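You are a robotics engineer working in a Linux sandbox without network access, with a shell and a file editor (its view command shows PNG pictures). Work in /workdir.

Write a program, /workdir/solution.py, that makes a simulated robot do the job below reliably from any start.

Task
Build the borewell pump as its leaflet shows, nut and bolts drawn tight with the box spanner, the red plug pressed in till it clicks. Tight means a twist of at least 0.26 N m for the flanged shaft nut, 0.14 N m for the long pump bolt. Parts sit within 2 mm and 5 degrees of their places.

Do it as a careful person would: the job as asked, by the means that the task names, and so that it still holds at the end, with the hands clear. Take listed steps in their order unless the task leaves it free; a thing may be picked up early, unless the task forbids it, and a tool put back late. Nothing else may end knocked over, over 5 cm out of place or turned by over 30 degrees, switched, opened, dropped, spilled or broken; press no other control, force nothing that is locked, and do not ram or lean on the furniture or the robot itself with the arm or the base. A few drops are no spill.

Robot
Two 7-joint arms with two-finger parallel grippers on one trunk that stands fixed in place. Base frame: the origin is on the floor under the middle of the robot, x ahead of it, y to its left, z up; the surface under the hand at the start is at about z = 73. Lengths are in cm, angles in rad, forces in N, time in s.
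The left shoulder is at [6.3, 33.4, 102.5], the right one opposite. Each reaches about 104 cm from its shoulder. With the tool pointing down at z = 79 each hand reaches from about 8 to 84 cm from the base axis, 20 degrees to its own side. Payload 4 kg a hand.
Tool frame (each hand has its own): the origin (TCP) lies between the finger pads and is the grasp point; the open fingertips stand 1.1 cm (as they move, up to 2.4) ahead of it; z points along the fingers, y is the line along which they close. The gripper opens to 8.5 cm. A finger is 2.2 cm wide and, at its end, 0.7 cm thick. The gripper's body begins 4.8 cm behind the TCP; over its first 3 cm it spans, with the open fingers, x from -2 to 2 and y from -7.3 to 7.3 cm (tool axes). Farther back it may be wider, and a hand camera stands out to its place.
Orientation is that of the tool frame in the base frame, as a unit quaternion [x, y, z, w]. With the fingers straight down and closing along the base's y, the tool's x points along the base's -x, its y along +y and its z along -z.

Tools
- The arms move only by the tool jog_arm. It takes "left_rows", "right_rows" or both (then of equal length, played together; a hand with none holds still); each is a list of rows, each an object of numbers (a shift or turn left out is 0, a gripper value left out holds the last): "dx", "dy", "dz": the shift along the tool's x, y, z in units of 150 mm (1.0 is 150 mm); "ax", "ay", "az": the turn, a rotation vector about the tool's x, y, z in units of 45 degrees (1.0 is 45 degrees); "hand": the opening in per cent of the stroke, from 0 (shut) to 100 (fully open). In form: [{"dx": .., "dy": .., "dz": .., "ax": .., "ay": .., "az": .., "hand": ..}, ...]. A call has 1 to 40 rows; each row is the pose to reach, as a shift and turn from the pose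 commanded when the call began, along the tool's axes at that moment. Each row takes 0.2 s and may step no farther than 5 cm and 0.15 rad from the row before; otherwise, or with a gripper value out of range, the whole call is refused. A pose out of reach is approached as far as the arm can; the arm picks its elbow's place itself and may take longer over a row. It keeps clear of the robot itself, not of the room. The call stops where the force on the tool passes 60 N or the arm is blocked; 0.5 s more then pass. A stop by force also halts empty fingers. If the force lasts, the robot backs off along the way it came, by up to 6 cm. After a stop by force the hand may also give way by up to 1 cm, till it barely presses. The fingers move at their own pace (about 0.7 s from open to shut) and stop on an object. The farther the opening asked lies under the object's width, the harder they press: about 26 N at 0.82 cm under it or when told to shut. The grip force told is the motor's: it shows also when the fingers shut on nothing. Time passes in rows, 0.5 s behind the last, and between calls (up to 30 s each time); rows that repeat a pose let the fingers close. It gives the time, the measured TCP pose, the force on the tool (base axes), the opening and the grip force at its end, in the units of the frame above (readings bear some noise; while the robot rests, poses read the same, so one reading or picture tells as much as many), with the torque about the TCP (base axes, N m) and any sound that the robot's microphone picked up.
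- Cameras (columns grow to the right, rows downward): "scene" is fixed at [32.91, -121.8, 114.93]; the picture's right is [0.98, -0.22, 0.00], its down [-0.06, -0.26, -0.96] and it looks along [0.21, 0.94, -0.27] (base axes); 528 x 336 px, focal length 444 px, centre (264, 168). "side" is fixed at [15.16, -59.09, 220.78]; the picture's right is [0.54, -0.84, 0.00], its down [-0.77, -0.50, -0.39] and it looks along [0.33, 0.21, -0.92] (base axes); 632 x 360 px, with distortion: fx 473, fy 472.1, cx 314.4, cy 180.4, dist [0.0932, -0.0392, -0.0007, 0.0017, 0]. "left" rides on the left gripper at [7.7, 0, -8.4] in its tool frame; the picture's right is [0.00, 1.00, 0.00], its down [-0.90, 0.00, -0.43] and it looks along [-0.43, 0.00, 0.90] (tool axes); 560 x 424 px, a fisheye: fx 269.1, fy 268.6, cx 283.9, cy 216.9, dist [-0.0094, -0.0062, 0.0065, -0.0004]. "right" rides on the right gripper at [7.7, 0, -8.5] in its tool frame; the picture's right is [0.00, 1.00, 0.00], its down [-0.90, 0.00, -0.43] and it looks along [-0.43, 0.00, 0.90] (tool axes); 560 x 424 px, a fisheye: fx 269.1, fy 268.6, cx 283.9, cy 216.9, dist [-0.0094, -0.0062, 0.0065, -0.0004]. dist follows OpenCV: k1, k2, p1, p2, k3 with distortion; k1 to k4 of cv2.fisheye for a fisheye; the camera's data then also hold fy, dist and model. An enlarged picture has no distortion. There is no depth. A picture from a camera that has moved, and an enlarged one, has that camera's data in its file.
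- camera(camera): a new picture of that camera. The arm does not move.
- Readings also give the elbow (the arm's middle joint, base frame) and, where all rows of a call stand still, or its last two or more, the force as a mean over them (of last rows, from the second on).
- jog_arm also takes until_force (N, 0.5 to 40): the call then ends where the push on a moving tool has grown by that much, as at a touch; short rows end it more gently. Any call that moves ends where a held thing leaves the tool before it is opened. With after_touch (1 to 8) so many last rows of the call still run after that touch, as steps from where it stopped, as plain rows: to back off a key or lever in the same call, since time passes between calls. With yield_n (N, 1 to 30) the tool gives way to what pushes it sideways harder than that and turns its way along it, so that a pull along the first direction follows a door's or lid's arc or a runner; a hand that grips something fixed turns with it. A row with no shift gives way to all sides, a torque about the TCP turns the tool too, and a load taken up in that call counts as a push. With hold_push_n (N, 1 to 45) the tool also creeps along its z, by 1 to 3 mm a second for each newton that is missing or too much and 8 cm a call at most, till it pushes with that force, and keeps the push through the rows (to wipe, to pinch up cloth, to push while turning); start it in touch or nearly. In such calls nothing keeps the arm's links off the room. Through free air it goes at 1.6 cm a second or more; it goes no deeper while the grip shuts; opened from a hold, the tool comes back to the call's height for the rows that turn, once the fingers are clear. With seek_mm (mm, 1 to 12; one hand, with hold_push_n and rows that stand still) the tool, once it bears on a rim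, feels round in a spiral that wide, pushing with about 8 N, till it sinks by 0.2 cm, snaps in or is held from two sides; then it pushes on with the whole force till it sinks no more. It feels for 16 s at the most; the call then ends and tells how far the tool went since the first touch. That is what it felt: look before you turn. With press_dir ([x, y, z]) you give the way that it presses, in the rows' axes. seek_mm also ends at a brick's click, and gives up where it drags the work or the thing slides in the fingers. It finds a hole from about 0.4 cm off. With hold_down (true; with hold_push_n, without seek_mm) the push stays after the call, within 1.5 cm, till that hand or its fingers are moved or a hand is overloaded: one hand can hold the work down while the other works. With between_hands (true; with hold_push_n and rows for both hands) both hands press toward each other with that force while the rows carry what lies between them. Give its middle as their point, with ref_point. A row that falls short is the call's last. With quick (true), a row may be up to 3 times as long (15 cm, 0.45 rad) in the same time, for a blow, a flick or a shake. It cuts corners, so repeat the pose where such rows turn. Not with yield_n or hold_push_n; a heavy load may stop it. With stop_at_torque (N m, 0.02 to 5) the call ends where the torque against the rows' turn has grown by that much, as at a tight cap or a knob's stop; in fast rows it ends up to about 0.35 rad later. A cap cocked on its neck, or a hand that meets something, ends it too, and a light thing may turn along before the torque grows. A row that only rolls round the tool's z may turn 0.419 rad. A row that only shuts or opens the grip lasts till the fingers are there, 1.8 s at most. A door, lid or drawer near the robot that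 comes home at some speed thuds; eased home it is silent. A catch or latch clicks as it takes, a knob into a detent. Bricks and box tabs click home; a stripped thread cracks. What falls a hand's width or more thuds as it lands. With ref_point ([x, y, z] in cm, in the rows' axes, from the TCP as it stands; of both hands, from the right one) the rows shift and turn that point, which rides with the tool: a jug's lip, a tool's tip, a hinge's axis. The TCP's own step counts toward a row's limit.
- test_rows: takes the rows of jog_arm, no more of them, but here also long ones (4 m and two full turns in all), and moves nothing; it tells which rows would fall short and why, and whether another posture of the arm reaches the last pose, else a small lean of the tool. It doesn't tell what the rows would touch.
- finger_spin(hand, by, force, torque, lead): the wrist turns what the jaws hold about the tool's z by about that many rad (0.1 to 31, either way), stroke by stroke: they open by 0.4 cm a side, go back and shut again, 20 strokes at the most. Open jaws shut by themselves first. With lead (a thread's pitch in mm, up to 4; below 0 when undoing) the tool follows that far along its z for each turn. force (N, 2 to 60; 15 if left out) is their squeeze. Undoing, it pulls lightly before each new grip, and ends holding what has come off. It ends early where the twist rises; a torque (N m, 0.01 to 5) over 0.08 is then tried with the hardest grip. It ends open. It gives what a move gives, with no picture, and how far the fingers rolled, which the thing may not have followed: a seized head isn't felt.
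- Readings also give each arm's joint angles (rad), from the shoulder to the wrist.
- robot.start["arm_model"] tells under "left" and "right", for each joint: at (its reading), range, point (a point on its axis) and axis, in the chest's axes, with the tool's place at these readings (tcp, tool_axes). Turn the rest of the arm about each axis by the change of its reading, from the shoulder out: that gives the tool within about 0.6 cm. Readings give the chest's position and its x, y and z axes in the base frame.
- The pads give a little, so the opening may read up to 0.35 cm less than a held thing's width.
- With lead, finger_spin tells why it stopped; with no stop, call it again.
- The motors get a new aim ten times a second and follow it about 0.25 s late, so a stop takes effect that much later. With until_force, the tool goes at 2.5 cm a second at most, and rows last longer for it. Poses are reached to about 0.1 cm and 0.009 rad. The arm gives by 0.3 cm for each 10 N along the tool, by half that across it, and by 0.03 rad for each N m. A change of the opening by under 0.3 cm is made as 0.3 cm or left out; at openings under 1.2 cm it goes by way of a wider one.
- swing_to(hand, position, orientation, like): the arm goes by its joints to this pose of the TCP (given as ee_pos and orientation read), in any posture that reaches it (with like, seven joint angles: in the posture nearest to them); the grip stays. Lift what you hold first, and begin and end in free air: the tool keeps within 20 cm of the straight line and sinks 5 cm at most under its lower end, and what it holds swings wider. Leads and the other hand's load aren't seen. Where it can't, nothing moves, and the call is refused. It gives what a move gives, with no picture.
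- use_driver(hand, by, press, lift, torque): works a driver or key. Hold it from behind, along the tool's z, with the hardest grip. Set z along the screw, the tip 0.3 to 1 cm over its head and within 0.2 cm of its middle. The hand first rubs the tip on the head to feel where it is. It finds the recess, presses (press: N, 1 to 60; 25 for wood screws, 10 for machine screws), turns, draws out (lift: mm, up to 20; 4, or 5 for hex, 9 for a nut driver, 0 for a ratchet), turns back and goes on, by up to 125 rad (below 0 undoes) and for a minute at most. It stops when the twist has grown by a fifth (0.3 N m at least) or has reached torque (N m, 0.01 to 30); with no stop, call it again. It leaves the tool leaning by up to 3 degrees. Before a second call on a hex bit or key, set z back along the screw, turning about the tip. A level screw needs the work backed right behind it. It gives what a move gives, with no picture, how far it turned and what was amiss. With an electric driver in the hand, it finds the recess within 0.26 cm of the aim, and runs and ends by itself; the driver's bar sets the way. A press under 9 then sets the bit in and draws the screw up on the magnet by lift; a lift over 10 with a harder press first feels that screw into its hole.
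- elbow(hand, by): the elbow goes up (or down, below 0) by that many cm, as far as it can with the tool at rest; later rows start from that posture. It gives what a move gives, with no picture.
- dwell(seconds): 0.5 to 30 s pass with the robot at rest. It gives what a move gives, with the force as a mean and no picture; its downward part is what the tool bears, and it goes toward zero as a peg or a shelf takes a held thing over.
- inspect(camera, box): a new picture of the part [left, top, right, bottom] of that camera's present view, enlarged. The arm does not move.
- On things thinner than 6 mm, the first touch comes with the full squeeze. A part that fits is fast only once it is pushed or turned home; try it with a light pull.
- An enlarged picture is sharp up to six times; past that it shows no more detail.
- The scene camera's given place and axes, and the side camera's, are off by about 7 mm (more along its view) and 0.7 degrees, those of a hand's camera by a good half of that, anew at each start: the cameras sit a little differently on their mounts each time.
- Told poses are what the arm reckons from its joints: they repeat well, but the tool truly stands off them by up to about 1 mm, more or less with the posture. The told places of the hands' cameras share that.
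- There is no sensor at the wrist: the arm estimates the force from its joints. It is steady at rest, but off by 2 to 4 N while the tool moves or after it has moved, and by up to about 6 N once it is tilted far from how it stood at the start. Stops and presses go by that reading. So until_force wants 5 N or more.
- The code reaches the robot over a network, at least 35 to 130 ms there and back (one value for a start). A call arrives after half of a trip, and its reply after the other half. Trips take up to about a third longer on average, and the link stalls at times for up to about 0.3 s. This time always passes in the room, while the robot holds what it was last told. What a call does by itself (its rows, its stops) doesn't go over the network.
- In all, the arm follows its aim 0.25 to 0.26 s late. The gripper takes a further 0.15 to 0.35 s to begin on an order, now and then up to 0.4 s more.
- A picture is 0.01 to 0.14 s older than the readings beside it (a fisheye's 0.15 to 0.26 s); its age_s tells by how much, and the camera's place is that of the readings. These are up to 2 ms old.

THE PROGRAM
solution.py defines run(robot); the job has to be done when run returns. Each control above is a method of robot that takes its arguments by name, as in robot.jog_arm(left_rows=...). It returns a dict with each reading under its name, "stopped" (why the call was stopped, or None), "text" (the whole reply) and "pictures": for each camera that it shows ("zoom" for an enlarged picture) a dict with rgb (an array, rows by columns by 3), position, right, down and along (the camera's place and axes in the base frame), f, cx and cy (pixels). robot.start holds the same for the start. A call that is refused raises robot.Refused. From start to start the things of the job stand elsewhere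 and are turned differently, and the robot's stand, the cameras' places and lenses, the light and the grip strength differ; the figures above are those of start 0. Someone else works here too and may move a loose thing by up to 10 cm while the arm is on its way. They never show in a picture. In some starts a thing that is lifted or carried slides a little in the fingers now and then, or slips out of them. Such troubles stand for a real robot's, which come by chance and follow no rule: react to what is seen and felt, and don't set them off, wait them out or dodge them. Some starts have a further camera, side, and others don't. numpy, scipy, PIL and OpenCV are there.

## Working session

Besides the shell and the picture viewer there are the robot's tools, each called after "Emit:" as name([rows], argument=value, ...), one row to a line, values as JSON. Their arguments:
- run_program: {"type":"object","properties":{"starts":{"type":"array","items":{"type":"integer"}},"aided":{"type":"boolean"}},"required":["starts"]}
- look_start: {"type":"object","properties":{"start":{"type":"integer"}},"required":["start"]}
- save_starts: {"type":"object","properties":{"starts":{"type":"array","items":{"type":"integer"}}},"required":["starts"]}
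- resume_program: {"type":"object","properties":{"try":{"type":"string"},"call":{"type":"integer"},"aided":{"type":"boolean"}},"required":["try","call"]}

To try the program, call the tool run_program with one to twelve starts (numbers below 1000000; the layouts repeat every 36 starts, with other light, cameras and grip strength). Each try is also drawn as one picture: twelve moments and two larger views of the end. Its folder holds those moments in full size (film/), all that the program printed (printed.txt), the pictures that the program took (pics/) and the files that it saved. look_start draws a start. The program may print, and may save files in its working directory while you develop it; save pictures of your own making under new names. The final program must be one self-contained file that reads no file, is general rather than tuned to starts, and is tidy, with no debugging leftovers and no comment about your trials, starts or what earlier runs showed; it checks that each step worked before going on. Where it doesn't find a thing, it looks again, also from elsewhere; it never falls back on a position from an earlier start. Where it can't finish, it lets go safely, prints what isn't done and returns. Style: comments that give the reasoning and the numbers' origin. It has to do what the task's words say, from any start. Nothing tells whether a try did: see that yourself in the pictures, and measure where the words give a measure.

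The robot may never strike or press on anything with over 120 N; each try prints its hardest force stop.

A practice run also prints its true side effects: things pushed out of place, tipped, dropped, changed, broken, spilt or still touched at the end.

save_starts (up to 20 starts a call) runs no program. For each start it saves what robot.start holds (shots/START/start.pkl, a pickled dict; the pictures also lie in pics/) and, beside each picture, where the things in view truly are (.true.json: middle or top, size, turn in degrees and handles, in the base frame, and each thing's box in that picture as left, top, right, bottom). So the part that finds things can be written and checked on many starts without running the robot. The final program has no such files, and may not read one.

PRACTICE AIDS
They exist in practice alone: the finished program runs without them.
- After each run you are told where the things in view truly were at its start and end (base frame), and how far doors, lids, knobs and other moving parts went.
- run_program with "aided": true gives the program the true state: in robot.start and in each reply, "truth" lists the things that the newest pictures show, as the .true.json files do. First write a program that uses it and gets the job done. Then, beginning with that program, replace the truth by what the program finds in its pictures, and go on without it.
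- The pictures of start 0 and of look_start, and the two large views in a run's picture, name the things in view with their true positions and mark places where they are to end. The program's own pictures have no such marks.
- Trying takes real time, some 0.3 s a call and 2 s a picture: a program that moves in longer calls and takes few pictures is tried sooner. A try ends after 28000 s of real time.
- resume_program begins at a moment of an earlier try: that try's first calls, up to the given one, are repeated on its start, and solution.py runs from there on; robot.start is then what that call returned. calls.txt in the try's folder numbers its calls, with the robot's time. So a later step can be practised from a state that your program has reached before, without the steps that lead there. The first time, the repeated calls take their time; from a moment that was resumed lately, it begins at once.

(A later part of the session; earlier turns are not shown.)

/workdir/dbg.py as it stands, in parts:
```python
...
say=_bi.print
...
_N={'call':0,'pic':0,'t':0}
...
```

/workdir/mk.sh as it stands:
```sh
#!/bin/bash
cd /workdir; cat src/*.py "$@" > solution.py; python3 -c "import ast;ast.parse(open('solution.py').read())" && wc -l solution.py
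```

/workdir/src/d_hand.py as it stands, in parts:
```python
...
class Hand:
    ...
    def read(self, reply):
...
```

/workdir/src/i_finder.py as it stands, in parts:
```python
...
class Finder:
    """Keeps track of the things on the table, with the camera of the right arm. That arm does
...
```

Emit:
run_program(starts=[62,63,64,66,67,68,69,70,71,144,145,146])

```text
start 62: the program ran to its end; ended at 628 s after 362 calls; force stops 0; side effects: bw bolt is still touched; picture: runs/081_start62/film.png
truly, at the start (base frame, cm): fibre thrust washer middle [63.7, -3.8, 74.7], turned -90.0 degrees; black stage impeller middle [69.5, -23.2, 74.0], turned -133.0 degrees; cream diffuser bowl middle [41.8, -64.2, 74.2], turned -61.0 degrees; black stage impeller middle [46.1, -14.4, 74.0], turned 153.0 degrees; cream diffuser bowl middle [44.7, -52.5, 74.2], turned -1.0 degrees; black stage impeller middle [59.6, 11.8, 74.0], turned -60.0 degrees; cream diffuser bowl middle [35.3, -25.7, 74.2], turned -165.0 degrees; black stage impeller middle [77.6, -0.5, 74.0], turned -29.0 degrees; cream diffuser bowl middle [53.8, -52.4, 74.2], turned 4.0 degrees; bronze shaft sleeve middle [77.6, 9.6, 73.6], turned 69.0 degrees; grey valve body middle [42.0, -43.1, 74.9], turned -45.0 degrees; blue valve poppet middle [44.2, -1.5, 74.3], turned -175.0 degrees; brass discharge head middle [63.6, -44.9, 75.1], turned -179.0 degrees; flanged shaft nut middle [63.7, -8.5, 74.7], turned -90.0 degrees; long pump bolt middle [71.8, 4.5, 81.7], turned -90.0 degrees; long pump bolt middle [72.2, 0.4, 81.7], turned -90.0 degrees
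truly, at the end (base frame, cm): fibre thrust washer middle [57.5, -24.9, 77.4], turned -80.0 degrees; black stage impeller middle [57.5, -25.0, 80.6], turned -149.0 degrees; cream diffuser bowl middle [57.5, -25.0, 82.8], turned -11.0 degrees; black stage impeller middle [57.5, -25.0, 78.6], turned 152.0 degrees; cream diffuser bowl middle [57.5, -25.0, 80.8], turned 34.0 degrees; black stage impeller middle [57.5, -25.0, 82.6], turned -89.0 degrees; cream diffuser bowl middle [57.5, -25.0, 78.8], turned 179.0 degrees; black stage impeller middle [83.9, 0.5, 74.0], turned -24.0 degrees; cream diffuser bowl middle [53.8, -52.4, 74.2], turned 4.0 degrees; bronze shaft sleeve middle [53.8, 4.2, 73.6], turned 26.0 degrees; grey valve body middle [42.0, -43.1, 74.9], turned -45.0 degrees; blue valve poppet middle [44.2, -1.5, 74.3], turned -175.0 degrees; brass discharge head middle [63.6, -44.9, 75.1], turned -179.0 degrees; flanged shaft nut middle [63.7, -8.5, 74.7], turned -90.0 degrees; long pump bolt middle [71.8, 4.5, 81.7], turned -90.0 degrees; long pump bolt middle [84.5, 0.6, 81.6], turned -99.0 degrees
Stopped: there is no clear way for the arm. Not done: impeller 4, bowl 4, sleeve, shaft nut, tighten the nut, spanner back after the nut, valve body, poppet, discharge head, first bolt, second bolt, tighten the first bolt, tighten the second bolt, spanner back after the bolts, plug, press the plug.
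While the hand was being taken clear: there is no clear way for the arm.
While the hand was being taken clear: there is no clear way for the arm.
While the hand was being taken clear: there is no clear way for the arm.

start 63: the program ran to its end; ended at 1764 s after 671 calls; force stops 0; side effects: none; picture: runs/081_start63/film.png
truly, at the start (base frame, cm): fibre thrust washer middle [63.7, -3.8, 74.7], turned -90.0 degrees; black stage impeller middle [66.7, -35.3, 74.0], turned -55.0 degrees; cream diffuser bowl middle [70.6, -20.9, 74.2], turned -78.0 degrees; black stage impeller middle [44.3, -11.7, 74.0], turned -70.0 degrees; cream diffuser bowl middle [60.7, -46.6, 74.2], turned -174.0 degrees; black stage impeller middle [65.1, 6.3, 74.0], turned -93.0 degrees; cream diffuser bowl middle [50.7, -36.7, 74.2], turned -52.0 degrees; black stage impeller middle [55.3, -9.0, 74.0], turned -101.0 degrees; cream diffuser bowl middle [45.3, -58.3, 74.2], turned 51.0 degrees; bronze shaft sleeve middle [32.0, 0.3, 73.6], turned -100.0 degrees; grey valve body middle [44.9, -27.2, 74.9], turned -2.0 degrees; blue valve poppet middle [78.6, 7.4, 74.3], turned -63.0 degrees; brass discharge head middle [63.6, -61.7, 75.1], turned -137.0 degrees; flanged shaft nut middle [63.7, -8.5, 74.7], turned -90.0 degrees; long pump bolt middle [71.8, 4.5, 81.7], turned -90.0 degrees; long pump bolt middle [72.2, 0.4, 81.7], turned -90.0 degrees
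truly, at the end (base frame, cm): fibre thrust washer middle [57.5, -25.0, 77.4], turned -83.0 degrees; black stage impeller middle [57.5, -25.0, 82.6], turned -32.0 degrees; cream diffuser bowl middle [57.5, -25.0, 84.8], turned -69.0 degrees; black stage impeller middle [57.5, -25.0, 78.6], turned -90.0 degrees; cream diffuser bowl middle [57.5, -25.0, 82.8], turned -150.0 degrees; black stage impeller middle [57.5, -25.0, 84.6], turned -33.0 degrees; cream diffuser bowl middle [57.5, -25.0, 78.8], turned -37.0 degrees; black stage impeller middle [57.5, -25.0, 80.6], turned -91.0 degrees; cream diffuser bowl middle [57.5, -25.0, 80.8], turned 91.0 degrees; bronze shaft sleeve middle [57.5, -25.0, 86.2], turned -152.0 degrees; grey valve body middle [57.5, -25.0, 87.5], turned -3.0 degrees; blue valve poppet middle [57.5, -25.0, 89.6], turned -135.0 degrees; brass discharge head middle [57.5, -25.0, 91.1], turned -90.0 degrees; flanged shaft nut middle [57.5, -25.0, 87.3], turned -123.0 degrees; long pump bolt middle [57.5, -29.0, 84.2], turned -179.0 degrees; long pump bolt middle [57.5, -21.0, 84.2], turned 163.0 degrees
The pump is built.

start 64: the program ran to its end; ended at 5249 s after 2186 calls; force stops 0; side effects: none; picture: runs/081_start64/film.png
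truly, at the start (base frame, cm): fibre thrust washer middle [63.8, -8.8, 74.7], turned -92.0 degrees; black stage impeller middle [55.8, -16.1, 74.0], turned 110.0 degrees; cream diffuser bowl middle [46.7, -69.6, 74.2], turned -70.0 degrees; black stage impeller middle [43.5, -25.0, 74.0], turned -95.0 degrees; cream diffuser bowl middle [52.8, -48.8, 74.2], turned -93.0 degrees; black stage impeller middle [70.8, -46.0, 74.0], turned 0.0 degrees; cream diffuser bowl middle [71.2, -19.3, 74.3], turned -118.0 degrees; black stage impeller middle [49.6, -5.9, 74.0], turned -63.0 degrees; cream diffuser bowl middle [60.5, -58.6, 74.2], turned -179.0 degrees; bronze shaft sleeve middle [66.7, -26.2, 73.6], turned 175.0 degrees; grey valve body middle [49.7, -60.2, 74.9], turned -120.0 degrees; blue valve poppet middle [54.7, 11.3, 74.3], turned -124.0 degrees; brass discharge head middle [69.5, -34.1, 75.1], turned -162.0 degrees; flanged shaft nut middle [63.7, -13.5, 74.7], turned -90.0 degrees; long pump bolt middle [71.8, -0.5, 81.7], turned -90.0 degrees; long pump bolt middle [72.2, -4.6, 81.7], turned -90.0 degrees
truly, at the end (base frame, cm): fibre thrust washer middle [57.5, -30.0, 77.4], turned -84.0 degrees; black stage impeller middle [57.5, -30.0, 82.6], turned 86.0 degrees; cream diffuser bowl middle [57.5, -30.0, 80.8], turned -23.0 degrees; black stage impeller middle [57.5, -30.0, 78.6], turned -92.0 degrees; cream diffuser bowl middle [57.5, -30.0, 78.8], turned -73.0 degrees; black stage impeller middle [57.5, -30.0, 84.6], turned 24.0 degrees; cream diffuser bowl middle [57.5, -30.0, 84.8], turned -118.0 degrees; black stage impeller middle [57.5, -30.0, 80.6], turned -94.0 degrees; cream diffuser bowl middle [57.5, -30.0, 82.8], turned -148.0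 degrees; bronze shaft sleeve middle [57.5, -30.0, 86.2], turned 124.0 degrees; grey valve body middle [57.5, -30.0, 87.5], turned -85.0 degrees; blue valve poppet middle [57.5, -30.0, 89.6], turned -163.0 degrees; brass discharge head middle [57.5, -29.9, 91.2], turned 90.0 degrees; flanged shaft nut middle [57.5, -30.0, 87.3], turned -129.0 degrees; long pump bolt middle [57.5, -26.0, 84.2], turned 145.0 degrees; long pump bolt middle [46.1, -13.6, 73.5], turned 2.0 degrees
Stopped: the bolt could not be found and taken. Not done: second bolt, tighten the first bolt, tighten the second bolt, spanner back after the bolts, plug, press the plug.

start 66: the program ran to its end; ended at 1778 s after 698 calls; force stops 0; side effects: none; picture: runs/081_start66/film.png
truly, at the start (base frame, cm): fibre thrust washer middle [63.7, -3.8, 74.7], turned -90.0 degrees; black stage impeller middle [34.0, -4.5, 74.0], turned -48.0 degrees; cream diffuser bowl middle [38.9, -13.3, 74.2], turned 15.0 degrees; black stage impeller middle [48.7, 0.6, 74.0], turned -44.0 degrees; cream diffuser bowl middle [51.0, -39.4, 74.2], turned 176.0 degrees; black stage impeller middle [47.2, -29.5, 74.0], turned 90.0 degrees; cream diffuser bowl middle [69.9, -43.0, 74.2], turned -120.0 degrees; black stage impeller middle [49.0, -11.3, 74.0], turned -66.0 degrees; cream diffuser bowl middle [67.1, -66.3, 74.2], turned -105.0 degrees; bronze shaft sleeve middle [57.8, 5.2, 73.6], turned 28.0 degrees; grey valve body middle [71.3, -26.6, 74.9], turned -7.0 degrees; blue valve poppet middle [64.0, 14.9, 74.3], turned 109.0 degrees; brass discharge head middle [55.1, -50.5, 75.1], turned 142.0 degrees; flanged shaft nut middle [63.7, -8.5, 74.7], turned -90.0 degrees; long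 pump bolt middle [71.8, 4.5, 81.7], turned -90.0 degrees; long pump bolt middle [72.2, 0.4, 81.7], turned -90.0 degrees
truly, at the end (base frame, cm): fibre thrust washer middle [57.5, -25.0, 77.4], turned -79.0 degrees; black stage impeller middle [57.5, -25.0, 78.6], turned -90.0 degrees; cream diffuser bowl middle [57.5, -25.0, 78.8], turned -4.0 degrees; black stage impeller middle [57.5, -25.0, 84.6], turned -93.0 degrees; cream diffuser bowl middle [57.5, -25.0, 80.8], turned -179.0 degrees; black stage impeller middle [57.5, -25.0, 80.6], turned 81.0 degrees; cream diffuser bowl middle [57.5, -25.0, 82.8], turned -105.0 degrees; black stage impeller middle [57.5, -25.0, 82.6], turned -90.0 degrees; cream diffuser bowl middle [57.5, -25.0, 84.8], turned -70.0 degrees; bronze shaft sleeve middle [57.4, -25.0, 86.2], turned -7.0 degrees; grey valve body middle [57.5, -24.9, 87.5], turned -2.0 degrees; blue valve poppet middle [57.5, -25.0, 89.6], turned 88.0 degrees; brass discharge head middle [57.5, -25.0, 91.1], turned 90.0 degrees; flanged shaft nut middle [57.5, -25.0, 87.3], turned -117.0 degrees; long pump bolt middle [57.5, -29.0, 84.2], turned 165.0 degrees; long pump bolt middle [57.5, -21.0, 84.2], turned 171.0 degrees
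The pump is built.

start 67: the program ran to its end; ended at 1717 s after 661 calls; force stops 0; side effects: none; picture: runs/081_start67/film.png
truly, at the start (base frame, cm): fibre thrust washer middle [63.7, -3.8, 74.7], turned -90.0 degrees; black stage impeller middle [43.9, 3.4, 74.0], turned 44.0 degrees; cream diffuser bowl middle [51.7, -6.3, 74.2], turned -14.0 degrees; black stage impeller middle [36.7, -8.1, 74.0], turned -71.0 degrees; cream diffuser bowl middle [44.6, -31.6, 74.2], turned -144.0 degrees; black stage impeller middle [70.1, 17.2, 74.0], turned -56.0 degrees; cream diffuser bowl middle [70.9, -19.1, 74.2], turned 71.0 degrees; black stage impeller middle [60.2, 6.1, 74.0], turned -10.0 degrees; cream diffuser bowl middle [63.0, -46.4, 74.2], turned -25.0 degrees; bronze shaft sleeve middle [58.1, -10.1, 73.6], turned 156.0 degrees; grey valve body middle [67.9, -34.9, 74.9], turned 85.0 degrees; blue valve poppet middle [46.1, -21.1, 74.3], turned -151.0 degrees; brass discharge head middle [68.6, -63.3, 75.1], turned -173.0 degrees; flanged shaft nut middle [63.7, -8.5, 74.7], turned -90.0 degrees; long pump bolt middle [71.8, 4.5, 81.7], turned -90.0 degrees; long pump bolt middle [72.2, 0.4, 81.7], turned -90.0 degrees
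truly, at the end (base frame, cm): fibre thrust washer middle [57.5, -25.0, 77.4], turned -80.0 degrees; black stage impeller middle [57.5, -25.0, 80.6], turned 31.0 degrees; cream diffuser bowl middle [57.6, -25.0, 80.8], turned -44.0 degrees; black stage impeller middle [57.5, -25.0, 78.6], turned -88.0 degrees; cream diffuser bowl middle [57.5, -25.0, 78.8], turned -139.0 degrees; black stage impeller middle [57.5, -25.0, 84.6], turned -32.0 degrees; cream diffuser bowl middle [57.5, -25.0, 84.8], turned 86.0 degrees; black stage impeller middle [57.5, -25.0, 82.6], turned -31.0 degrees; cream diffuser bowl middle [57.5, -25.0, 82.8], turned -4.0 degrees; bronze shaft sleeve middle [57.5, -25.0, 86.2], turned 165.0 degrees; grey valve body middle [57.5, -24.9, 87.5], turned 75.0 degrees; blue valve poppet middle [57.5, -25.0, 89.6], turned -161.0 degrees; brass discharge head middle [57.5, -25.0, 91.1], turned -90.0 degrees; flanged shaft nut middle [57.5, -25.0, 87.3], turned -129.0 degrees; long pump bolt middle [57.5, -29.0, 84.2], turned 178.0 degrees; long pump bolt middle [57.5, -21.0, 84.2], turned 154.0 degrees
The pump is built.

start 68: the program ran to its end; ended at 3889 s after 1747 calls; force stops 0; side effects: none; picture: runs/081_start68/film.png
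truly, at the start (base frame, cm): fibre thrust washer middle [63.7, -3.8, 74.7], turned -90.0 degrees; black stage impeller middle [37.7, -21.8, 74.0], turned 96.0 degrees; cream diffuser bowl middle [54.2, -37.1, 74.2], turned -84.0 degrees; black stage impeller middle [50.2, 7.9, 74.0], turned -100.0 degrees; cream diffuser bowl middle [72.4, -34.5, 74.2], turned -2.0 degrees; black stage impeller middle [68.3, -26.2, 74.0], turned 87.0 degrees; cream diffuser bowl middle [59.5, -65.7, 74.2], turned -71.0 degrees; black stage impeller middle [51.2, -2.2, 74.0], turned 66.0 degrees; cream diffuser bowl middle [47.9, -51.0, 74.2], turned 58.0 degrees; bronze shaft sleeve middle [63.6, 8.6, 73.6], turned 83.0 degrees; grey valve body middle [73.2, -43.1, 74.9], turned -151.0 degrees; blue valve poppet middle [86.4, 3.2, 74.3], turned -77.0 degrees; brass discharge head middle [74.6, -60.9, 75.1], turned 84.0 degrees; flanged shaft nut middle [63.7, -8.5, 74.7], turned -90.0 degrees; long pump bolt middle [71.8, 4.5, 81.7], turned -90.0 degrees; long pump bolt middle [72.2, 0.4, 81.7], turned -90.0 degrees
truly, at the end (base frame, cm): fibre thrust washer middle [57.5, -25.0, 77.4], turned -80.0 degrees; black stage impeller middle [57.5, -25.0, 78.6], turned 88.0 degrees; cream diffuser bowl middle [57.5, -25.0, 80.8], turned -69.0 degrees; black stage impeller middle [57.5, -25.0, 82.6], turned -156.0 degrees; cream diffuser bowl middle [57.4, -25.0, 84.8], turned 7.0 degrees; black stage impeller middle [57.5, -25.0, 84.6], turned 85.0 degrees; cream diffuser bowl middle [57.4, -25.0, 82.8], turned -31.0 degrees; black stage impeller middle [57.5, -25.0, 80.6], turned 26.0 degrees; cream diffuser bowl middle [57.5, -25.0, 78.8], turned 86.0 degrees; bronze shaft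 sleeve middle [57.5, -25.0, 86.2], turned 72.0 degrees; grey valve body middle [57.4, -25.0, 87.5], turned -107.0 degrees; blue valve poppet middle [57.5, -24.9, 89.6], turned 171.0 degrees; brass discharge head middle [57.5, -25.0, 91.1], turned 90.0 degrees; flanged shaft nut middle [57.5, -25.0, 87.3], turned 169.0 degrees; long pump bolt middle [57.5, -29.0, 84.2], turned -44.0 degrees; long pump bolt middle [57.5, -21.0, 84.2], turned 172.0 degrees
Stopped: the spanner could not be found and taken. Not done: tighten the first bolt, tighten the second bolt, spanner back after the bolts, plug, press the plug.

start 69: the program ran to its end; ended at 1767 s after 675 calls; force stops 0; side effects: none; picture: runs/081_start69/film.png
truly, at the start (base frame, cm): fibre thrust washer middle [63.7, -3.8, 74.7], turned -90.0 degrees; black stage impeller middle [51.6, 8.6, 74.0], turned -76.0 degrees; cream diffuser bowl middle [29.5, -28.6, 74.2], turned 4.0 degrees; black stage impeller middle [68.1, -25.4, 74.0], turned 89.0 degrees; cream diffuser bowl middle [43.7, -30.4, 74.2], turned -105.0 degrees; black stage impeller middle [40.3, 4.4, 74.0], turned -175.0 degrees; cream diffuser bowl middle [62.7, -37.2, 74.2], turned 55.0 degrees; black stage impeller middle [63.7, 13.0, 74.0], turned -125.0 degrees; cream diffuser bowl middle [72.1, -34.7, 74.2], turned -16.0 degrees; bronze shaft sleeve middle [65.4, -19.4, 73.6], turned 159.0 degrees; grey valve body middle [49.4, -40.8, 74.9], turned 43.0 degrees; blue valve poppet middle [51.4, 1.2, 74.3], turned 63.0 degrees; brass discharge head middle [60.1, -65.1, 75.1], turned 161.0 degrees; flanged shaft nut middle [63.7, -8.5, 74.7], turned -90.0 degrees; long pump bolt middle [71.8, 4.5, 81.7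], turned -90.0 degrees; long pump bolt middle [72.2, 0.4, 81.7], turned -90.0 degrees
truly, at the end (base frame, cm): fibre thrust washer middle [57.5, -25.0, 77.4], turned -81.0 degrees; black stage impeller middle [57.5, -25.0, 80.6], turned -86.0 degrees; cream diffuser bowl middle [57.5, -25.0, 78.8], turned -31.0 degrees; black stage impeller middle [57.5, -25.0, 82.6], turned 89.0 degrees; cream diffuser bowl middle [57.5, -25.0, 80.8], turned -110.0 degrees; black stage impeller middle [57.5, -25.0, 78.6], turned 152.0 degrees; cream diffuser bowl middle [57.5, -25.0, 82.8], turned 59.0 degrees; black stage impeller middle [57.5, -25.0, 84.6], turned -152.0 degrees; cream diffuser bowl middle [57.5, -25.0, 84.8], turned 15.0 degrees; bronze shaft sleeve middle [57.5, -25.0, 86.2], turned 109.0 degrees; grey valve body middle [57.5, -25.0, 87.5], turned 64.0 degrees; blue valve poppet middle [57.4, -25.0, 89.6], turned 34.0 degrees; brass discharge head middle [57.5, -25.0, 91.1], turned -90.0 degrees; flanged shaft nut middle [57.5, -25.0, 87.3], turned -123.0 degrees; long pump bolt middle [57.5, -29.0, 84.2], turned -166.0 degrees; long pump bolt middle [57.5, -21.0, 84.2], turned 162.0 degrees
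The pump is built.

start 70: the program ran to its end; ended at 1817 s after 690 calls; force stops 0; side effects: none; picture: runs/081_start70/film.png
truly, at the start (base frame, cm): fibre thrust washer middle [63.7, -3.8, 74.7], turned -90.0 degrees; black stage impeller middle [40.7, -21.4, 74.0], turned -155.0 degrees; cream diffuser bowl middle [47.8, -35.8, 74.2], turned 113.0 degrees; black stage impeller middle [52.3, -7.1, 74.0], turned 55.0 degrees; cream diffuser bowl middle [34.6, -47.2, 74.2], turned 32.0 degrees; black stage impeller middle [62.2, 15.3, 74.0], turned 155.0 degrees; cream diffuser bowl middle [42.7, -58.0, 74.2], turned 70.0 degrees; black stage impeller middle [35.7, -8.0, 74.0], turned -178.0 degrees; cream diffuser bowl middle [48.9, -23.4, 74.2], turned 83.0 degrees; bronze shaft sleeve middle [32.5, 2.6, 73.6], turned -157.0 degrees; grey valve body middle [53.7, -50.1, 74.9], turned -15.0 degrees; blue valve poppet middle [71.3, -18.0, 74.3], turned -136.0 degrees; brass discharge head middle [68.4, -55.7, 75.1], turned -97.0 degrees; flanged shaft nut middle [63.7, -8.5, 74.7], turned -90.0 degrees; long pump bolt middle [71.8, 4.5, 81.7], turned -90.0 degrees; long pump bolt middle [72.2, 0.4, 81.7], turned -90.0 degrees
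truly, at the end (base frame, cm): fibre thrust washer middle [57.5, -25.0, 77.4], turned -80.0 degrees; black stage impeller middle [57.5, -25.0, 78.6], turned -149.0 degrees; cream diffuser bowl middle [57.5, -25.0, 80.8], turned 122.0 degrees; black stage impeller middle [57.5, -25.0, 82.6], turned 28.0 degrees; cream diffuser bowl middle [57.5, -25.0, 78.8], turned 68.0 degrees; black stage impeller middle [57.5, -25.0, 84.6], turned 149.0 degrees; cream diffuser bowl middle [57.5, -25.0, 84.8], turned 115.0 degrees; black stage impeller middle [57.5, -25.0, 80.6], turned 149.0 degrees; cream diffuser bowl middle [57.5, -25.0, 82.8], turned 148.0 degrees; bronze shaft sleeve middle [57.5, -24.9, 86.2], turned 152.0 degrees; grey valve body middle [57.5, -25.0, 87.5], turned 15.0 degrees; blue valve poppet middle [57.4, -24.9, 89.6], turned -140.0 degrees; brass discharge head middle [57.5, -25.0, 91.1], turned -90.0 degrees; flanged shaft nut middle [57.5, -25.0, 87.3], turned -127.0 degrees; long pump bolt middle [57.5, -29.0, 84.2], turned -174.0 degrees; long pump bolt middle [57.5, -21.0, 84.2], turned 152.0 degrees
The pump is built.

start 71: the program ran to its end; ended at 1871 s after 747 calls; force stops 0; side effects: none; picture: runs/081_start71/film.png
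truly, at the start (base frame, cm): fibre thrust washer middle [63.7, -3.8, 74.7], turned -90.0 degrees; black stage impeller middle [72.8, -27.7, 74.0], turned -142.0 degrees; cream diffuser bowl middle [71.6, -39.4, 74.2], turned 65.0 degrees; black stage impeller middle [50.4, 10.3, 74.0], turned 109.0 degrees; cream diffuser bowl middle [41.2, -65.4, 74.2], turned 55.0 degrees; black stage impeller middle [49.3, -15.6, 74.0], turned 2.0 degrees; cream diffuser bowl middle [38.7, -26.4, 74.2], turned -150.0 degrees; black stage impeller middle [63.9, 11.2, 74.0], turned 150.0 degrees; cream diffuser bowl middle [60.0, -62.2, 74.2], turned -27.0 degrees; bronze shaft sleeve middle [65.7, 19.3, 73.6], turned -107.0 degrees; grey valve body middle [49.7, -41.7, 74.9], turned 14.0 degrees; blue valve poppet middle [49.5, -8.2, 74.3], turned 110.0 degrees; brass discharge head middle [62.8, -51.0, 75.1], turned 105.0 degrees; flanged shaft nut middle [63.7, -8.5, 74.7], turned -90.0 degrees; long pump bolt middle [71.8, 4.5, 81.7], turned -90.0 degrees; long pump bolt middle [72.2, 0.4, 81.7], turned -90.0 degrees
truly, at the end (base frame, cm): fibre thrust washer middle [57.5, -25.0, 77.4], turned -80.0 degrees; black stage impeller middle [57.5, -25.0, 82.6], turned -96.0 degrees; cream diffuser bowl middle [57.5, -25.1, 84.8], turned 101.0 degrees; black stage impeller middle [57.5, -25.0, 80.6], turned 92.0 degrees; cream diffuser bowl middle [57.5, -25.1, 80.8], turned 105.0 degrees; black stage impeller middle [57.5, -25.0, 78.6], turned -32.0 degrees; cream diffuser bowl middle [57.5, -25.0, 78.8], turned -155.0 degrees; black stage impeller middle [57.5, -25.0, 84.6], turned -152.0 degrees; cream diffuser bowl middle [57.5, -25.1, 82.8], turned 8.0 degrees;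 bronze shaft sleeve middle [57.5, -25.0, 86.2], turned -130.0 degrees; grey valve body middle [57.5, -25.0, 87.5], turned 35.0 degrees; blue valve poppet middle [57.5, -25.0, 89.6], turned 91.0 degrees; brass discharge head middle [57.5, -25.0, 91.1], turned 90.0 degrees; flanged shaft nut middle [57.5, -25.0, 87.3], turned -54.0 degrees; long pump bolt middle [57.5, -29.0, 84.2], turned -158.0 degrees; long pump bolt middle [57.5, -21.0, 84.2], turned 140.0 degrees
The pump is built.

start 144: the program ran to its end; ended at 1854 s after 721 calls; force stops 0; side effects: none; picture: runs/081_start144/film.png
truly, at the start (base frame, cm): fibre thrust washer middle [63.7, -3.8, 74.7], turned -90.0 degrees; black stage impeller middle [40.2, -0.5, 74.0], turned -94.0 degrees; cream diffuser bowl middle [57.6, -49.4, 74.2], turned 7.0 degrees; black stage impeller middle [38.3, -24.7, 74.0], turned 118.0 degrees; cream diffuser bowl middle [39.7, -43.2, 74.2], turned 95.0 degrees; black stage impeller middle [42.0, -15.7, 74.0], turned 62.0 degrees; cream diffuser bowl middle [49.1, -42.6, 74.2], turned 105.0 degrees; black stage impeller middle [47.3, -4.3, 74.0], turned -80.0 degrees; cream diffuser bowl middle [74.3, -61.6, 74.2], turned 61.0 degrees; bronze shaft sleeve middle [79.2, 6.7, 73.6], turned 149.0 degrees; grey valve body middle [70.8, -27.1, 74.9], turned 45.0 degrees; blue valve poppet middle [53.1, 9.6, 74.3], turned 50.0 degrees; brass discharge head middle [67.9, -44.1, 75.1], turned 58.0 degrees; flanged shaft nut middle [63.7, -8.5, 74.7], turned -90.0 degrees; long pump bolt middle [71.8, 4.5, 81.7], turned -90.0 degrees; long pump bolt middle [72.2, 0.4, 81.7], turned -90.0 degrees
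truly, at the end (base frame, cm): fibre thrust washer middle [57.5, -25.0, 77.4], turned -79.0 degrees; black stage impeller middle [57.5, -25.0, 82.6], turned -152.0 degrees; cream diffuser bowl middle [57.5, -25.0, 82.8], turned 32.0 degrees; black stage impeller middle [57.5, -25.0, 78.6], turned 90.0 degrees; cream diffuser bowl middle [57.5, -25.0, 78.8], turned 120.0 degrees; black stage impeller middle [57.5, -25.0, 80.6], turned 29.0 degrees; cream diffuser bowl middle [57.5, -25.0, 80.8], turned 135.0 degrees; black stage impeller middle [57.5, -25.0, 84.6], turned -92.0 degrees; cream diffuser bowl middle [57.5, -24.9, 84.8], turned 91.0 degrees; bronze shaft sleeve middle [57.6, -24.9, 86.2], turned 95.0 degrees; grey valve body middle [57.5, -25.0, 87.5], turned 51.0 degrees; blue valve poppet middle [57.5, -25.0, 89.6], turned 15.0 degrees; brass discharge head middle [57.5, -25.0, 91.1], turned 90.0 degrees; flanged shaft nut middle [57.5, -25.0, 87.3], turned -124.0 degrees; long pump bolt middle [57.5, -29.0, 84.2], turned -177.0 degrees; long pump bolt middle [57.5, -21.0, 84.2], turned 148.0 degrees
The pump is built.

start 145: the program ran to its end; ended at 1797 s after 687 calls; force stops 0; side effects: none; picture: runs/081_start145/film.png
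truly, at the start (base frame, cm): fibre thrust washer middle [63.7, -3.8, 74.7], turned -90.0 degrees; black stage impeller middle [62.4, 17.0, 74.0], turned -159.0 degrees; cream diffuser bowl middle [27.4, -40.9, 74.2], turned 4.0 degrees; black stage impeller middle [43.0, -9.8, 74.0], turned -70.0 degrees; cream diffuser bowl middle [48.9, -43.2, 74.2], turned 106.0 degrees; black stage impeller middle [76.7, 13.9, 74.0], turned 173.0 degrees; cream diffuser bowl middle [49.9, -59.3, 74.2], turned 94.0 degrees; black stage impeller middle [71.7, -16.7, 74.0], turned -166.0 degrees; cream diffuser bowl middle [36.2, -22.0, 74.2], turned 8.0 degrees; bronze shaft sleeve middle [51.9, -6.9, 73.6], turned 97.0 degrees; grey valve body middle [64.0, -52.4, 74.9], turned 87.0 degrees; blue valve poppet middle [64.4, 7.4, 74.3], turned -5.0 degrees; brass discharge head middle [80.3, -55.9, 75.1], turned -167.0 degrees; flanged shaft nut middle [63.7, -8.5, 74.7], turned -90.0 degrees; long pump bolt middle [71.8, 4.5, 81.7], turned -90.0 degrees; long pump bolt middle [72.2, 0.4, 81.7], turned -90.0 degrees
truly, at the end (base frame, cm): fibre thrust washer middle [57.5, -25.0, 77.4], turned -80.0 degrees; black stage impeller middle [57.5, -25.0, 82.6], turned 148.0 degrees; cream diffuser bowl middle [57.5, -25.0, 78.8], turned 3.0 degrees; black stage impeller middle [57.5, -25.0, 78.6], turned -150.0 degrees; cream diffuser bowl middle [57.5, -25.0, 82.8], turned 126.0 degrees; black stage impeller middle [57.5, -25.0, 84.6], turned -91.0 degrees; cream diffuser bowl middle [57.5, -25.0, 84.8], turned 134.0 degrees; black stage impeller middle [57.5, -25.0, 80.6], turned -149.0 degrees; cream diffuser bowl middle [57.5, -25.0, 80.8], turned -3.0 degrees; bronze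 shaft sleeve middle [57.5, -25.0, 86.2], turned 76.0 degrees; grey valve body middle [57.4, -25.0, 87.5], turned 112.0 degrees; blue valve poppet middle [57.4, -25.0, 89.6], turned -10.0 degrees; brass discharge head middle [57.5, -25.0, 91.1], turned -90.0 degrees; flanged shaft nut middle [57.5, -25.0, 87.3], turned -108.0 degrees; long pump bolt middle [57.5, -29.0, 84.2], turned -146.0 degrees; long pump bolt middle [57.5, -21.0, 84.2], turned 179.0 degrees
The pump is built.

start 146: the program ran to its end; ended at 1785 s after 653 calls; force stops 0; side effects: none; picture: runs/081_start146/film.png
truly, at the start (base frame, cm): fibre thrust washer middle [63.7, -3.8, 74.7], turned -90.0 degrees; black stage impeller middle [57.6, 9.5, 74.0], turned 60.0 degrees; cream diffuser bowl middle [42.5, -41.7, 74.2], turned 17.0 degrees; black stage impeller middle [40.9, -12.5, 74.0], turned -172.0 degrees; cream diffuser bowl middle [39.6, -59.2, 74.2], turned 112.0 degrees; black stage impeller middle [71.8, -21.4, 74.0], turned 130.0 degrees; cream diffuser bowl middle [47.4, -22.6, 74.2], turned -100.0 degrees; black stage impeller middle [49.6, -9.5, 74.0], turned -99.0 degrees; cream diffuser bowl middle [64.0, -37.4, 74.2], turned 87.0 degrees; bronze shaft sleeve middle [89.0, 3.1, 73.6], turned 133.0 degrees; grey valve body middle [53.6, -39.9, 74.9], turned 72.0 degrees; blue valve poppet middle [47.0, 13.7, 74.3], turned 34.0 degrees; brass discharge head middle [47.9, -70.6, 75.1], turned -33.0 degrees; flanged shaft nut middle [63.7, -8.5, 74.7], turned -90.0 degrees; long pump bolt middle [71.8, 4.5, 81.7], turned -90.0 degrees; long pump bolt middle [72.2, 0.4, 81.7], turned -90.0 degrees
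truly, at the end (base frame, cm): fibre thrust washer middle [57.5, -25.0, 77.4], turned -81.0 degrees; black stage impeller middle [57.5, -25.0, 84.6], turned 28.0 degrees; cream diffuser bowl middle [57.5, -24.9, 78.8], turned 38.0 degrees; black stage impeller middle [57.5, -25.0, 78.6], turned 152.0 degrees; cream diffuser bowl middle [57.5, -25.0, 80.8], turned 157.0 degrees; black stage impeller middle [57.5, -25.0, 82.6], turned 149.0 degrees; cream diffuser bowl middle [57.5, -25.0, 82.8], turned -95.0 degrees; black stage impeller middle [57.5, -25.0, 80.6], turned -89.0 degrees; cream diffuser bowl middle [57.4, -24.9, 84.8], turned 102.0 degrees; bronze shaft sleeve middle [57.5, -25.0, 86.2], turned 9.0 degrees; grey valve body middle [57.5, -24.9, 87.5], turned 88.0 degrees; blue valve poppet middle [57.4, -24.9, 89.6], turned -7.0 degrees; brass discharge head middle [57.5, -25.0, 91.1], turned -90.0 degrees; flanged shaft nut middle [57.5, -25.0, 87.3], turned -118.0 degrees; long pump bolt middle [57.5, -29.0, 84.2], turned -175.0 degrees; long pump bolt middle [57.5, -21.0, 84.2], turned 168.0 degrees
The pump is built.
```

```bash
cd /workdir; cat ex4.py; python3 - <<'E'
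import cv2,numpy as np
ims=[cv2.imread(f'/workdir/runs/081_start{n}/film.png')[600:] for n in (62,64,68)]
cv2.imwrite('/workdir/v/a.png',np.vstack(ims))
E
for n in 62 64 68; do echo $n; grep -c . runs/081_start$n/calls.txt; ls runs/081_start$n/pics | wc -l; done
```

```text
_run=run
@guarded
def run(robot):
    _run(robot); say(open('log.txt').read().strip().split('\n')[-1][:150])
62
362
104
64
2186
912
68
1747
750
```

View /workdir/v/a.png

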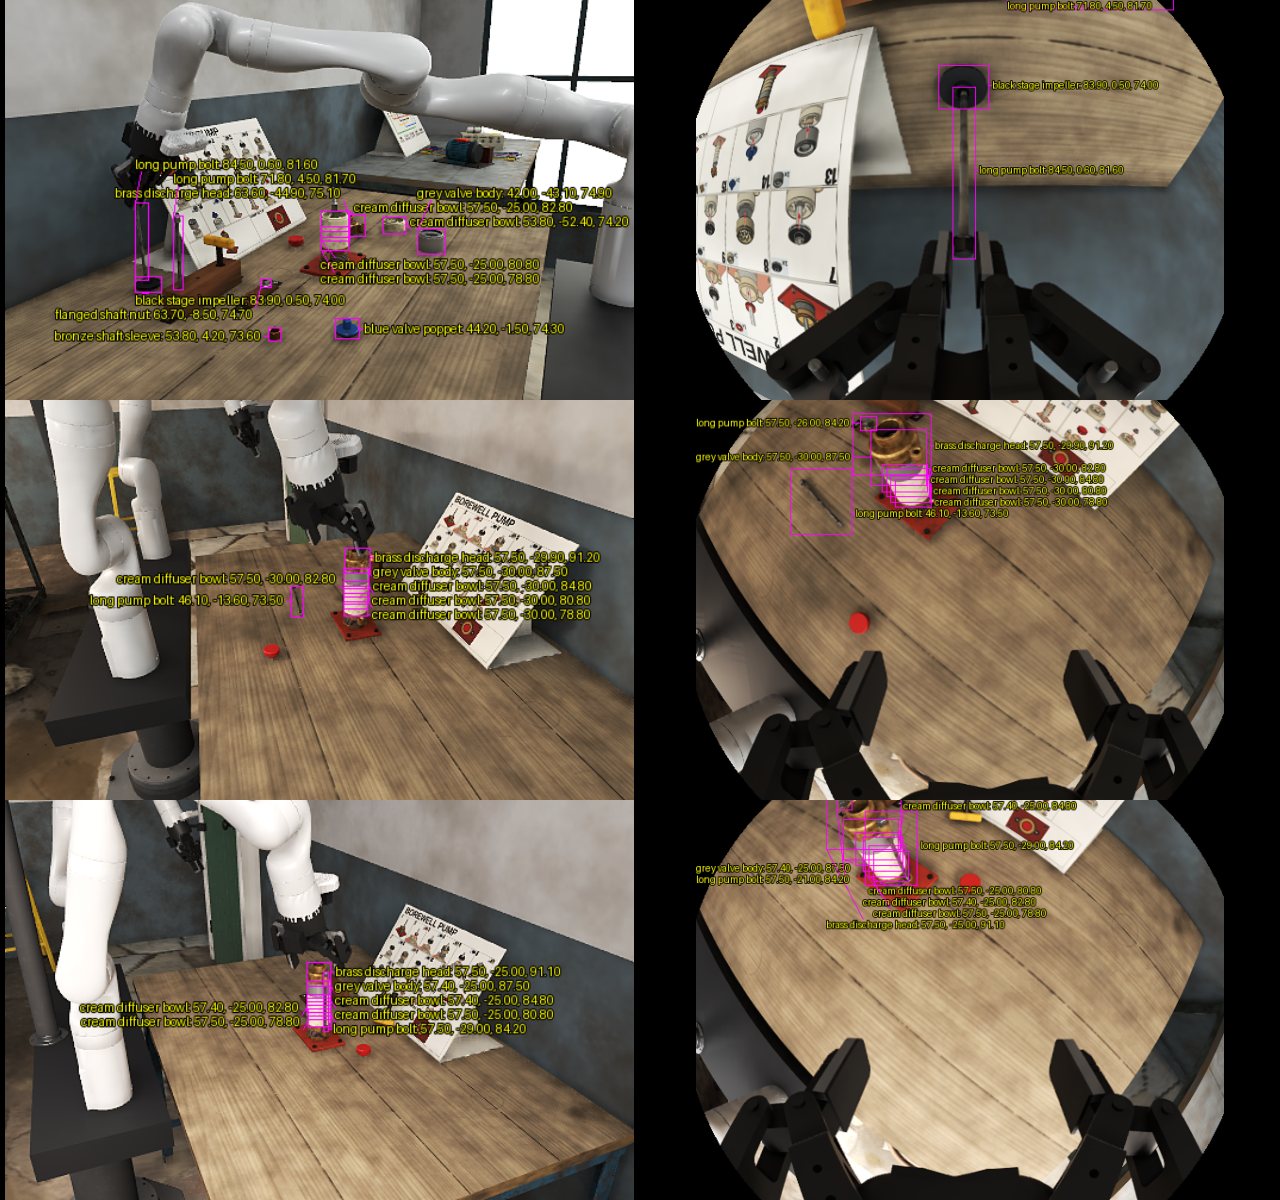

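```bash
cd /workdir && cat > ex19.py <<'E'

_run=run
@guarded
def run(robot):
    tour=Finder.tour
    def capped(self):
        if _N['call']>820 or self.tours>5: raise KeyError('cap')
        return tour(self)
    Finder.tour=capped
    try: _run(robot)
    except KeyError: pass
    say(open('log.txt').read().strip().split('\n')[-1][:150])
E
./mk.sh dbg.py ex19.py
```

```text
2407 solution.py
```

Emit:
run_program(starts=[62,64,68])

```text
start 62: the program ran to its end; ended at 709 s after 416 calls; force stops 0; side effects: bw bolt is still touched; picture: runs/082_start62/film.png
truly, at the start (base frame, cm): fibre thrust washer middle [63.7, -3.8, 74.7], turned -90.0 degrees; black stage impeller middle [69.5, -23.2, 74.0], turned -133.0 degrees; cream diffuser bowl middle [41.8, -64.2, 74.2], turned -61.0 degrees; black stage impeller middle [46.1, -14.4, 74.0], turned 153.0 degrees; cream diffuser bowl middle [44.7, -52.5, 74.2], turned -1.0 degrees; black stage impeller middle [59.6, 11.8, 74.0], turned -60.0 degrees; cream diffuser bowl middle [35.3, -25.7, 74.2], turned -165.0 degrees; black stage impeller middle [77.6, -0.5, 74.0], turned -29.0 degrees; cream diffuser bowl middle [53.8, -52.4, 74.2], turned 4.0 degrees; bronze shaft sleeve middle [77.6, 9.6, 73.6], turned 69.0 degrees; grey valve body middle [42.0, -43.1, 74.9], turned -45.0 degrees; blue valve poppet middle [44.2, -1.5, 74.3], turned -175.0 degrees; brass discharge head middle [63.6, -44.9, 75.1], turned -179.0 degrees; flanged shaft nut middle [63.7, -8.5, 74.7], turned -90.0 degrees; long pump bolt middle [71.8, 4.5, 81.7], turned -90.0 degrees; long pump bolt middle [72.2, 0.4, 81.7], turned -90.0 degrees
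truly, at the end (base frame, cm): fibre thrust washer middle [57.6, -24.9, 77.4], turned -80.0 degrees; black stage impeller middle [57.5, -25.0, 80.6], turned -149.0 degrees; cream diffuser bowl middle [57.5, -25.0, 82.8], turned -11.0 degrees; black stage impeller middle [57.5, -25.0, 78.6], turned 152.0 degrees; cream diffuser bowl middle [57.5, -25.0, 80.8], turned 36.0 degrees; black stage impeller middle [57.5, -25.0, 82.6], turned -90.0 degrees; cream diffuser bowl middle [57.5, -25.0, 78.8], turned 179.0 degrees; black stage impeller middle [83.6, 0.7, 74.0], turned -24.0 degrees; cream diffuser bowl middle [53.8, -52.4, 74.2], turned 4.0 degrees; bronze shaft sleeve middle [53.7, 4.2, 73.6], turned 25.0 degrees; grey valve body middle [42.0, -43.1, 74.9], turned -45.0 degrees; blue valve poppet middle [44.2, -1.5, 74.3], turned -175.0 degrees; brass discharge head middle [63.6, -44.9, 75.1], turned -179.0 degrees; flanged shaft nut middle [63.7, -8.5, 74.7], turned -90.0 degrees; long pump bolt middle [71.8, 4.5, 81.7], turned -90.0 degrees; long pump bolt middle [84.3, 0.7, 81.5], turned -99.0 degrees
While the hand was being taken clear: there is no clear way for the arm.

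start 64: the program ran to its end; ended at 1873 s after 686 calls; force stops 0; side effects: none; picture: runs/082_start64/film.png
truly, at the start (base frame, cm): fibre thrust washer middle [63.8, -8.8, 74.7], turned -92.0 degrees; black stage impeller middle [55.8, -16.1, 74.0], turned 110.0 degrees; cream diffuser bowl middle [46.7, -69.6, 74.2], turned -70.0 degrees; black stage impeller middle [43.5, -25.0, 74.0], turned -95.0 degrees; cream diffuser bowl middle [52.8, -48.8, 74.2], turned -93.0 degrees; black stage impeller middle [70.8, -46.0, 74.0], turned 0.0 degrees; cream diffuser bowl middle [71.2, -19.3, 74.3], turned -118.0 degrees; black stage impeller middle [49.6, -5.9, 74.0], turned -63.0 degrees; cream diffuser bowl middle [60.5, -58.6, 74.2], turned -179.0 degrees; bronze shaft sleeve middle [66.7, -26.2, 73.6], turned 175.0 degrees; grey valve body middle [49.7, -60.2, 74.9], turned -120.0 degrees; blue valve poppet middle [54.7, 11.3, 74.3], turned -124.0 degrees; brass discharge head middle [69.5, -34.1, 75.1], turned -162.0 degrees; flanged shaft nut middle [63.7, -13.5, 74.7], turned -90.0 degrees; long pump bolt middle [71.8, -0.5, 81.7], turned -90.0 degrees; long pump bolt middle [72.2, -4.6, 81.7], turned -90.0 degrees
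truly, at the end (base frame, cm): fibre thrust washer middle [57.5, -30.0, 77.4], turned -84.0 degrees; black stage impeller middle [57.5, -30.0, 82.6], turned 89.0 degrees; cream diffuser bowl middle [57.5, -30.0, 80.8], turned -26.0 degrees; black stage impeller middle [57.5, -30.0, 78.6], turned -90.0 degrees; cream diffuser bowl middle [57.6, -30.0, 78.8], turned -74.0 degrees; black stage impeller middle [57.5, -30.0, 84.6], turned 25.0 degrees; cream diffuser bowl middle [57.6, -30.0, 84.8], turned -120.0 degrees; black stage impeller middle [57.5, -30.0, 80.6], turned -91.0 degrees; cream diffuser bowl middle [57.6, -30.0, 82.8], turned -150.0 degrees; bronze shaft sleeve middle [57.5, -30.0, 86.2], turned 131.0 degrees; grey valve body middle [57.6, -30.1, 87.5], turned -88.0 degrees; blue valve poppet middle [57.5, -30.1, 89.6], turned -166.0 degrees; brass discharge head middle [57.6, -30.1, 91.1], turned 86.0 degrees; flanged shaft nut middle [57.5, -30.0, 87.3], turned -124.0 degrees; long pump bolt middle [48.3, -11.7, 73.5], turned -136.0 degrees; long pump bolt middle [57.7, -26.1, 84.2], turned -158.0 degrees
While the hand was being taken clear: the bolt keeps slipping out of the fingers.

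start 68: the program ran to its end; ended at 1878 s after 716 calls; force stops 0; side effects: none; picture: runs/082_start68/film.png
truly, at the start (base frame, cm): fibre thrust washer middle [63.7, -3.8, 74.7], turned -90.0 degrees; black stage impeller middle [37.7, -21.8, 74.0], turned 96.0 degrees; cream diffuser bowl middle [54.2, -37.1, 74.2], turned -84.0 degrees; black stage impeller middle [50.2, 7.9, 74.0], turned -100.0 degrees; cream diffuser bowl middle [72.4, -34.5, 74.2], turned -2.0 degrees; black stage impeller middle [68.3, -26.2, 74.0], turned 87.0 degrees; cream diffuser bowl middle [59.5, -65.7, 74.2], turned -71.0 degrees; black stage impeller middle [51.2, -2.2, 74.0], turned 66.0 degrees; cream diffuser bowl middle [47.9, -51.0, 74.2], turned 58.0 degrees; bronze shaft sleeve middle [63.6, 8.6, 73.6], turned 83.0 degrees; grey valve body middle [73.2, -43.1, 74.9], turned -151.0 degrees; blue valve poppet middle [86.4, 3.2, 74.3], turned -77.0 degrees; brass discharge head middle [74.6, -60.9, 75.1], turned 84.0 degrees; flanged shaft nut middle [63.7, -8.5, 74.7], turned -90.0 degrees; long pump bolt middle [71.8, 4.5, 81.7], turned -90.0 degrees; long pump bolt middle [72.2, 0.4, 81.7], turned -90.0 degrees
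truly, at the end (base frame, cm): fibre thrust washer middle [57.5, -25.0, 77.4], turned -80.0 degrees; black stage impeller middle [57.5, -25.0, 78.6], turned 89.0 degrees; cream diffuser bowl middle [57.4, -25.0, 80.8], turned -69.0 degrees; black stage impeller middle [57.5, -25.0, 82.6], turned -149.0 degrees; cream diffuser bowl middle [57.5, -25.0, 84.8], turned 8.0 degrees; black stage impeller middle [57.5, -25.0, 84.6], turned 90.0 degrees; cream diffuser bowl middle [57.5, -25.0, 82.8], turned -31.0 degrees; black stage impeller middle [57.5, -25.0, 80.6], turned 28.0 degrees; cream diffuser bowl middle [57.5, -25.0, 78.8], turned 87.0 degrees; bronze shaft sleeve middle [57.5, -25.0, 86.2], turned 75.0 degrees; grey valve body middle [57.4, -25.0, 87.5], turned -106.0 degrees; blue valve poppet middle [57.4, -25.0, 89.6], turned 172.0 degrees; brass discharge head middle [57.5, -25.0, 91.1], turned 90.0 degrees; flanged shaft nut middle [57.5, -25.0, 87.3], turned -118.0 degrees; long pump bolt middle [57.5, -29.0, 84.2], turned 157.0 degrees; long pump bolt middle [57.5, -21.0, 84.2], turned 137.0 degrees
The pump is built.
```

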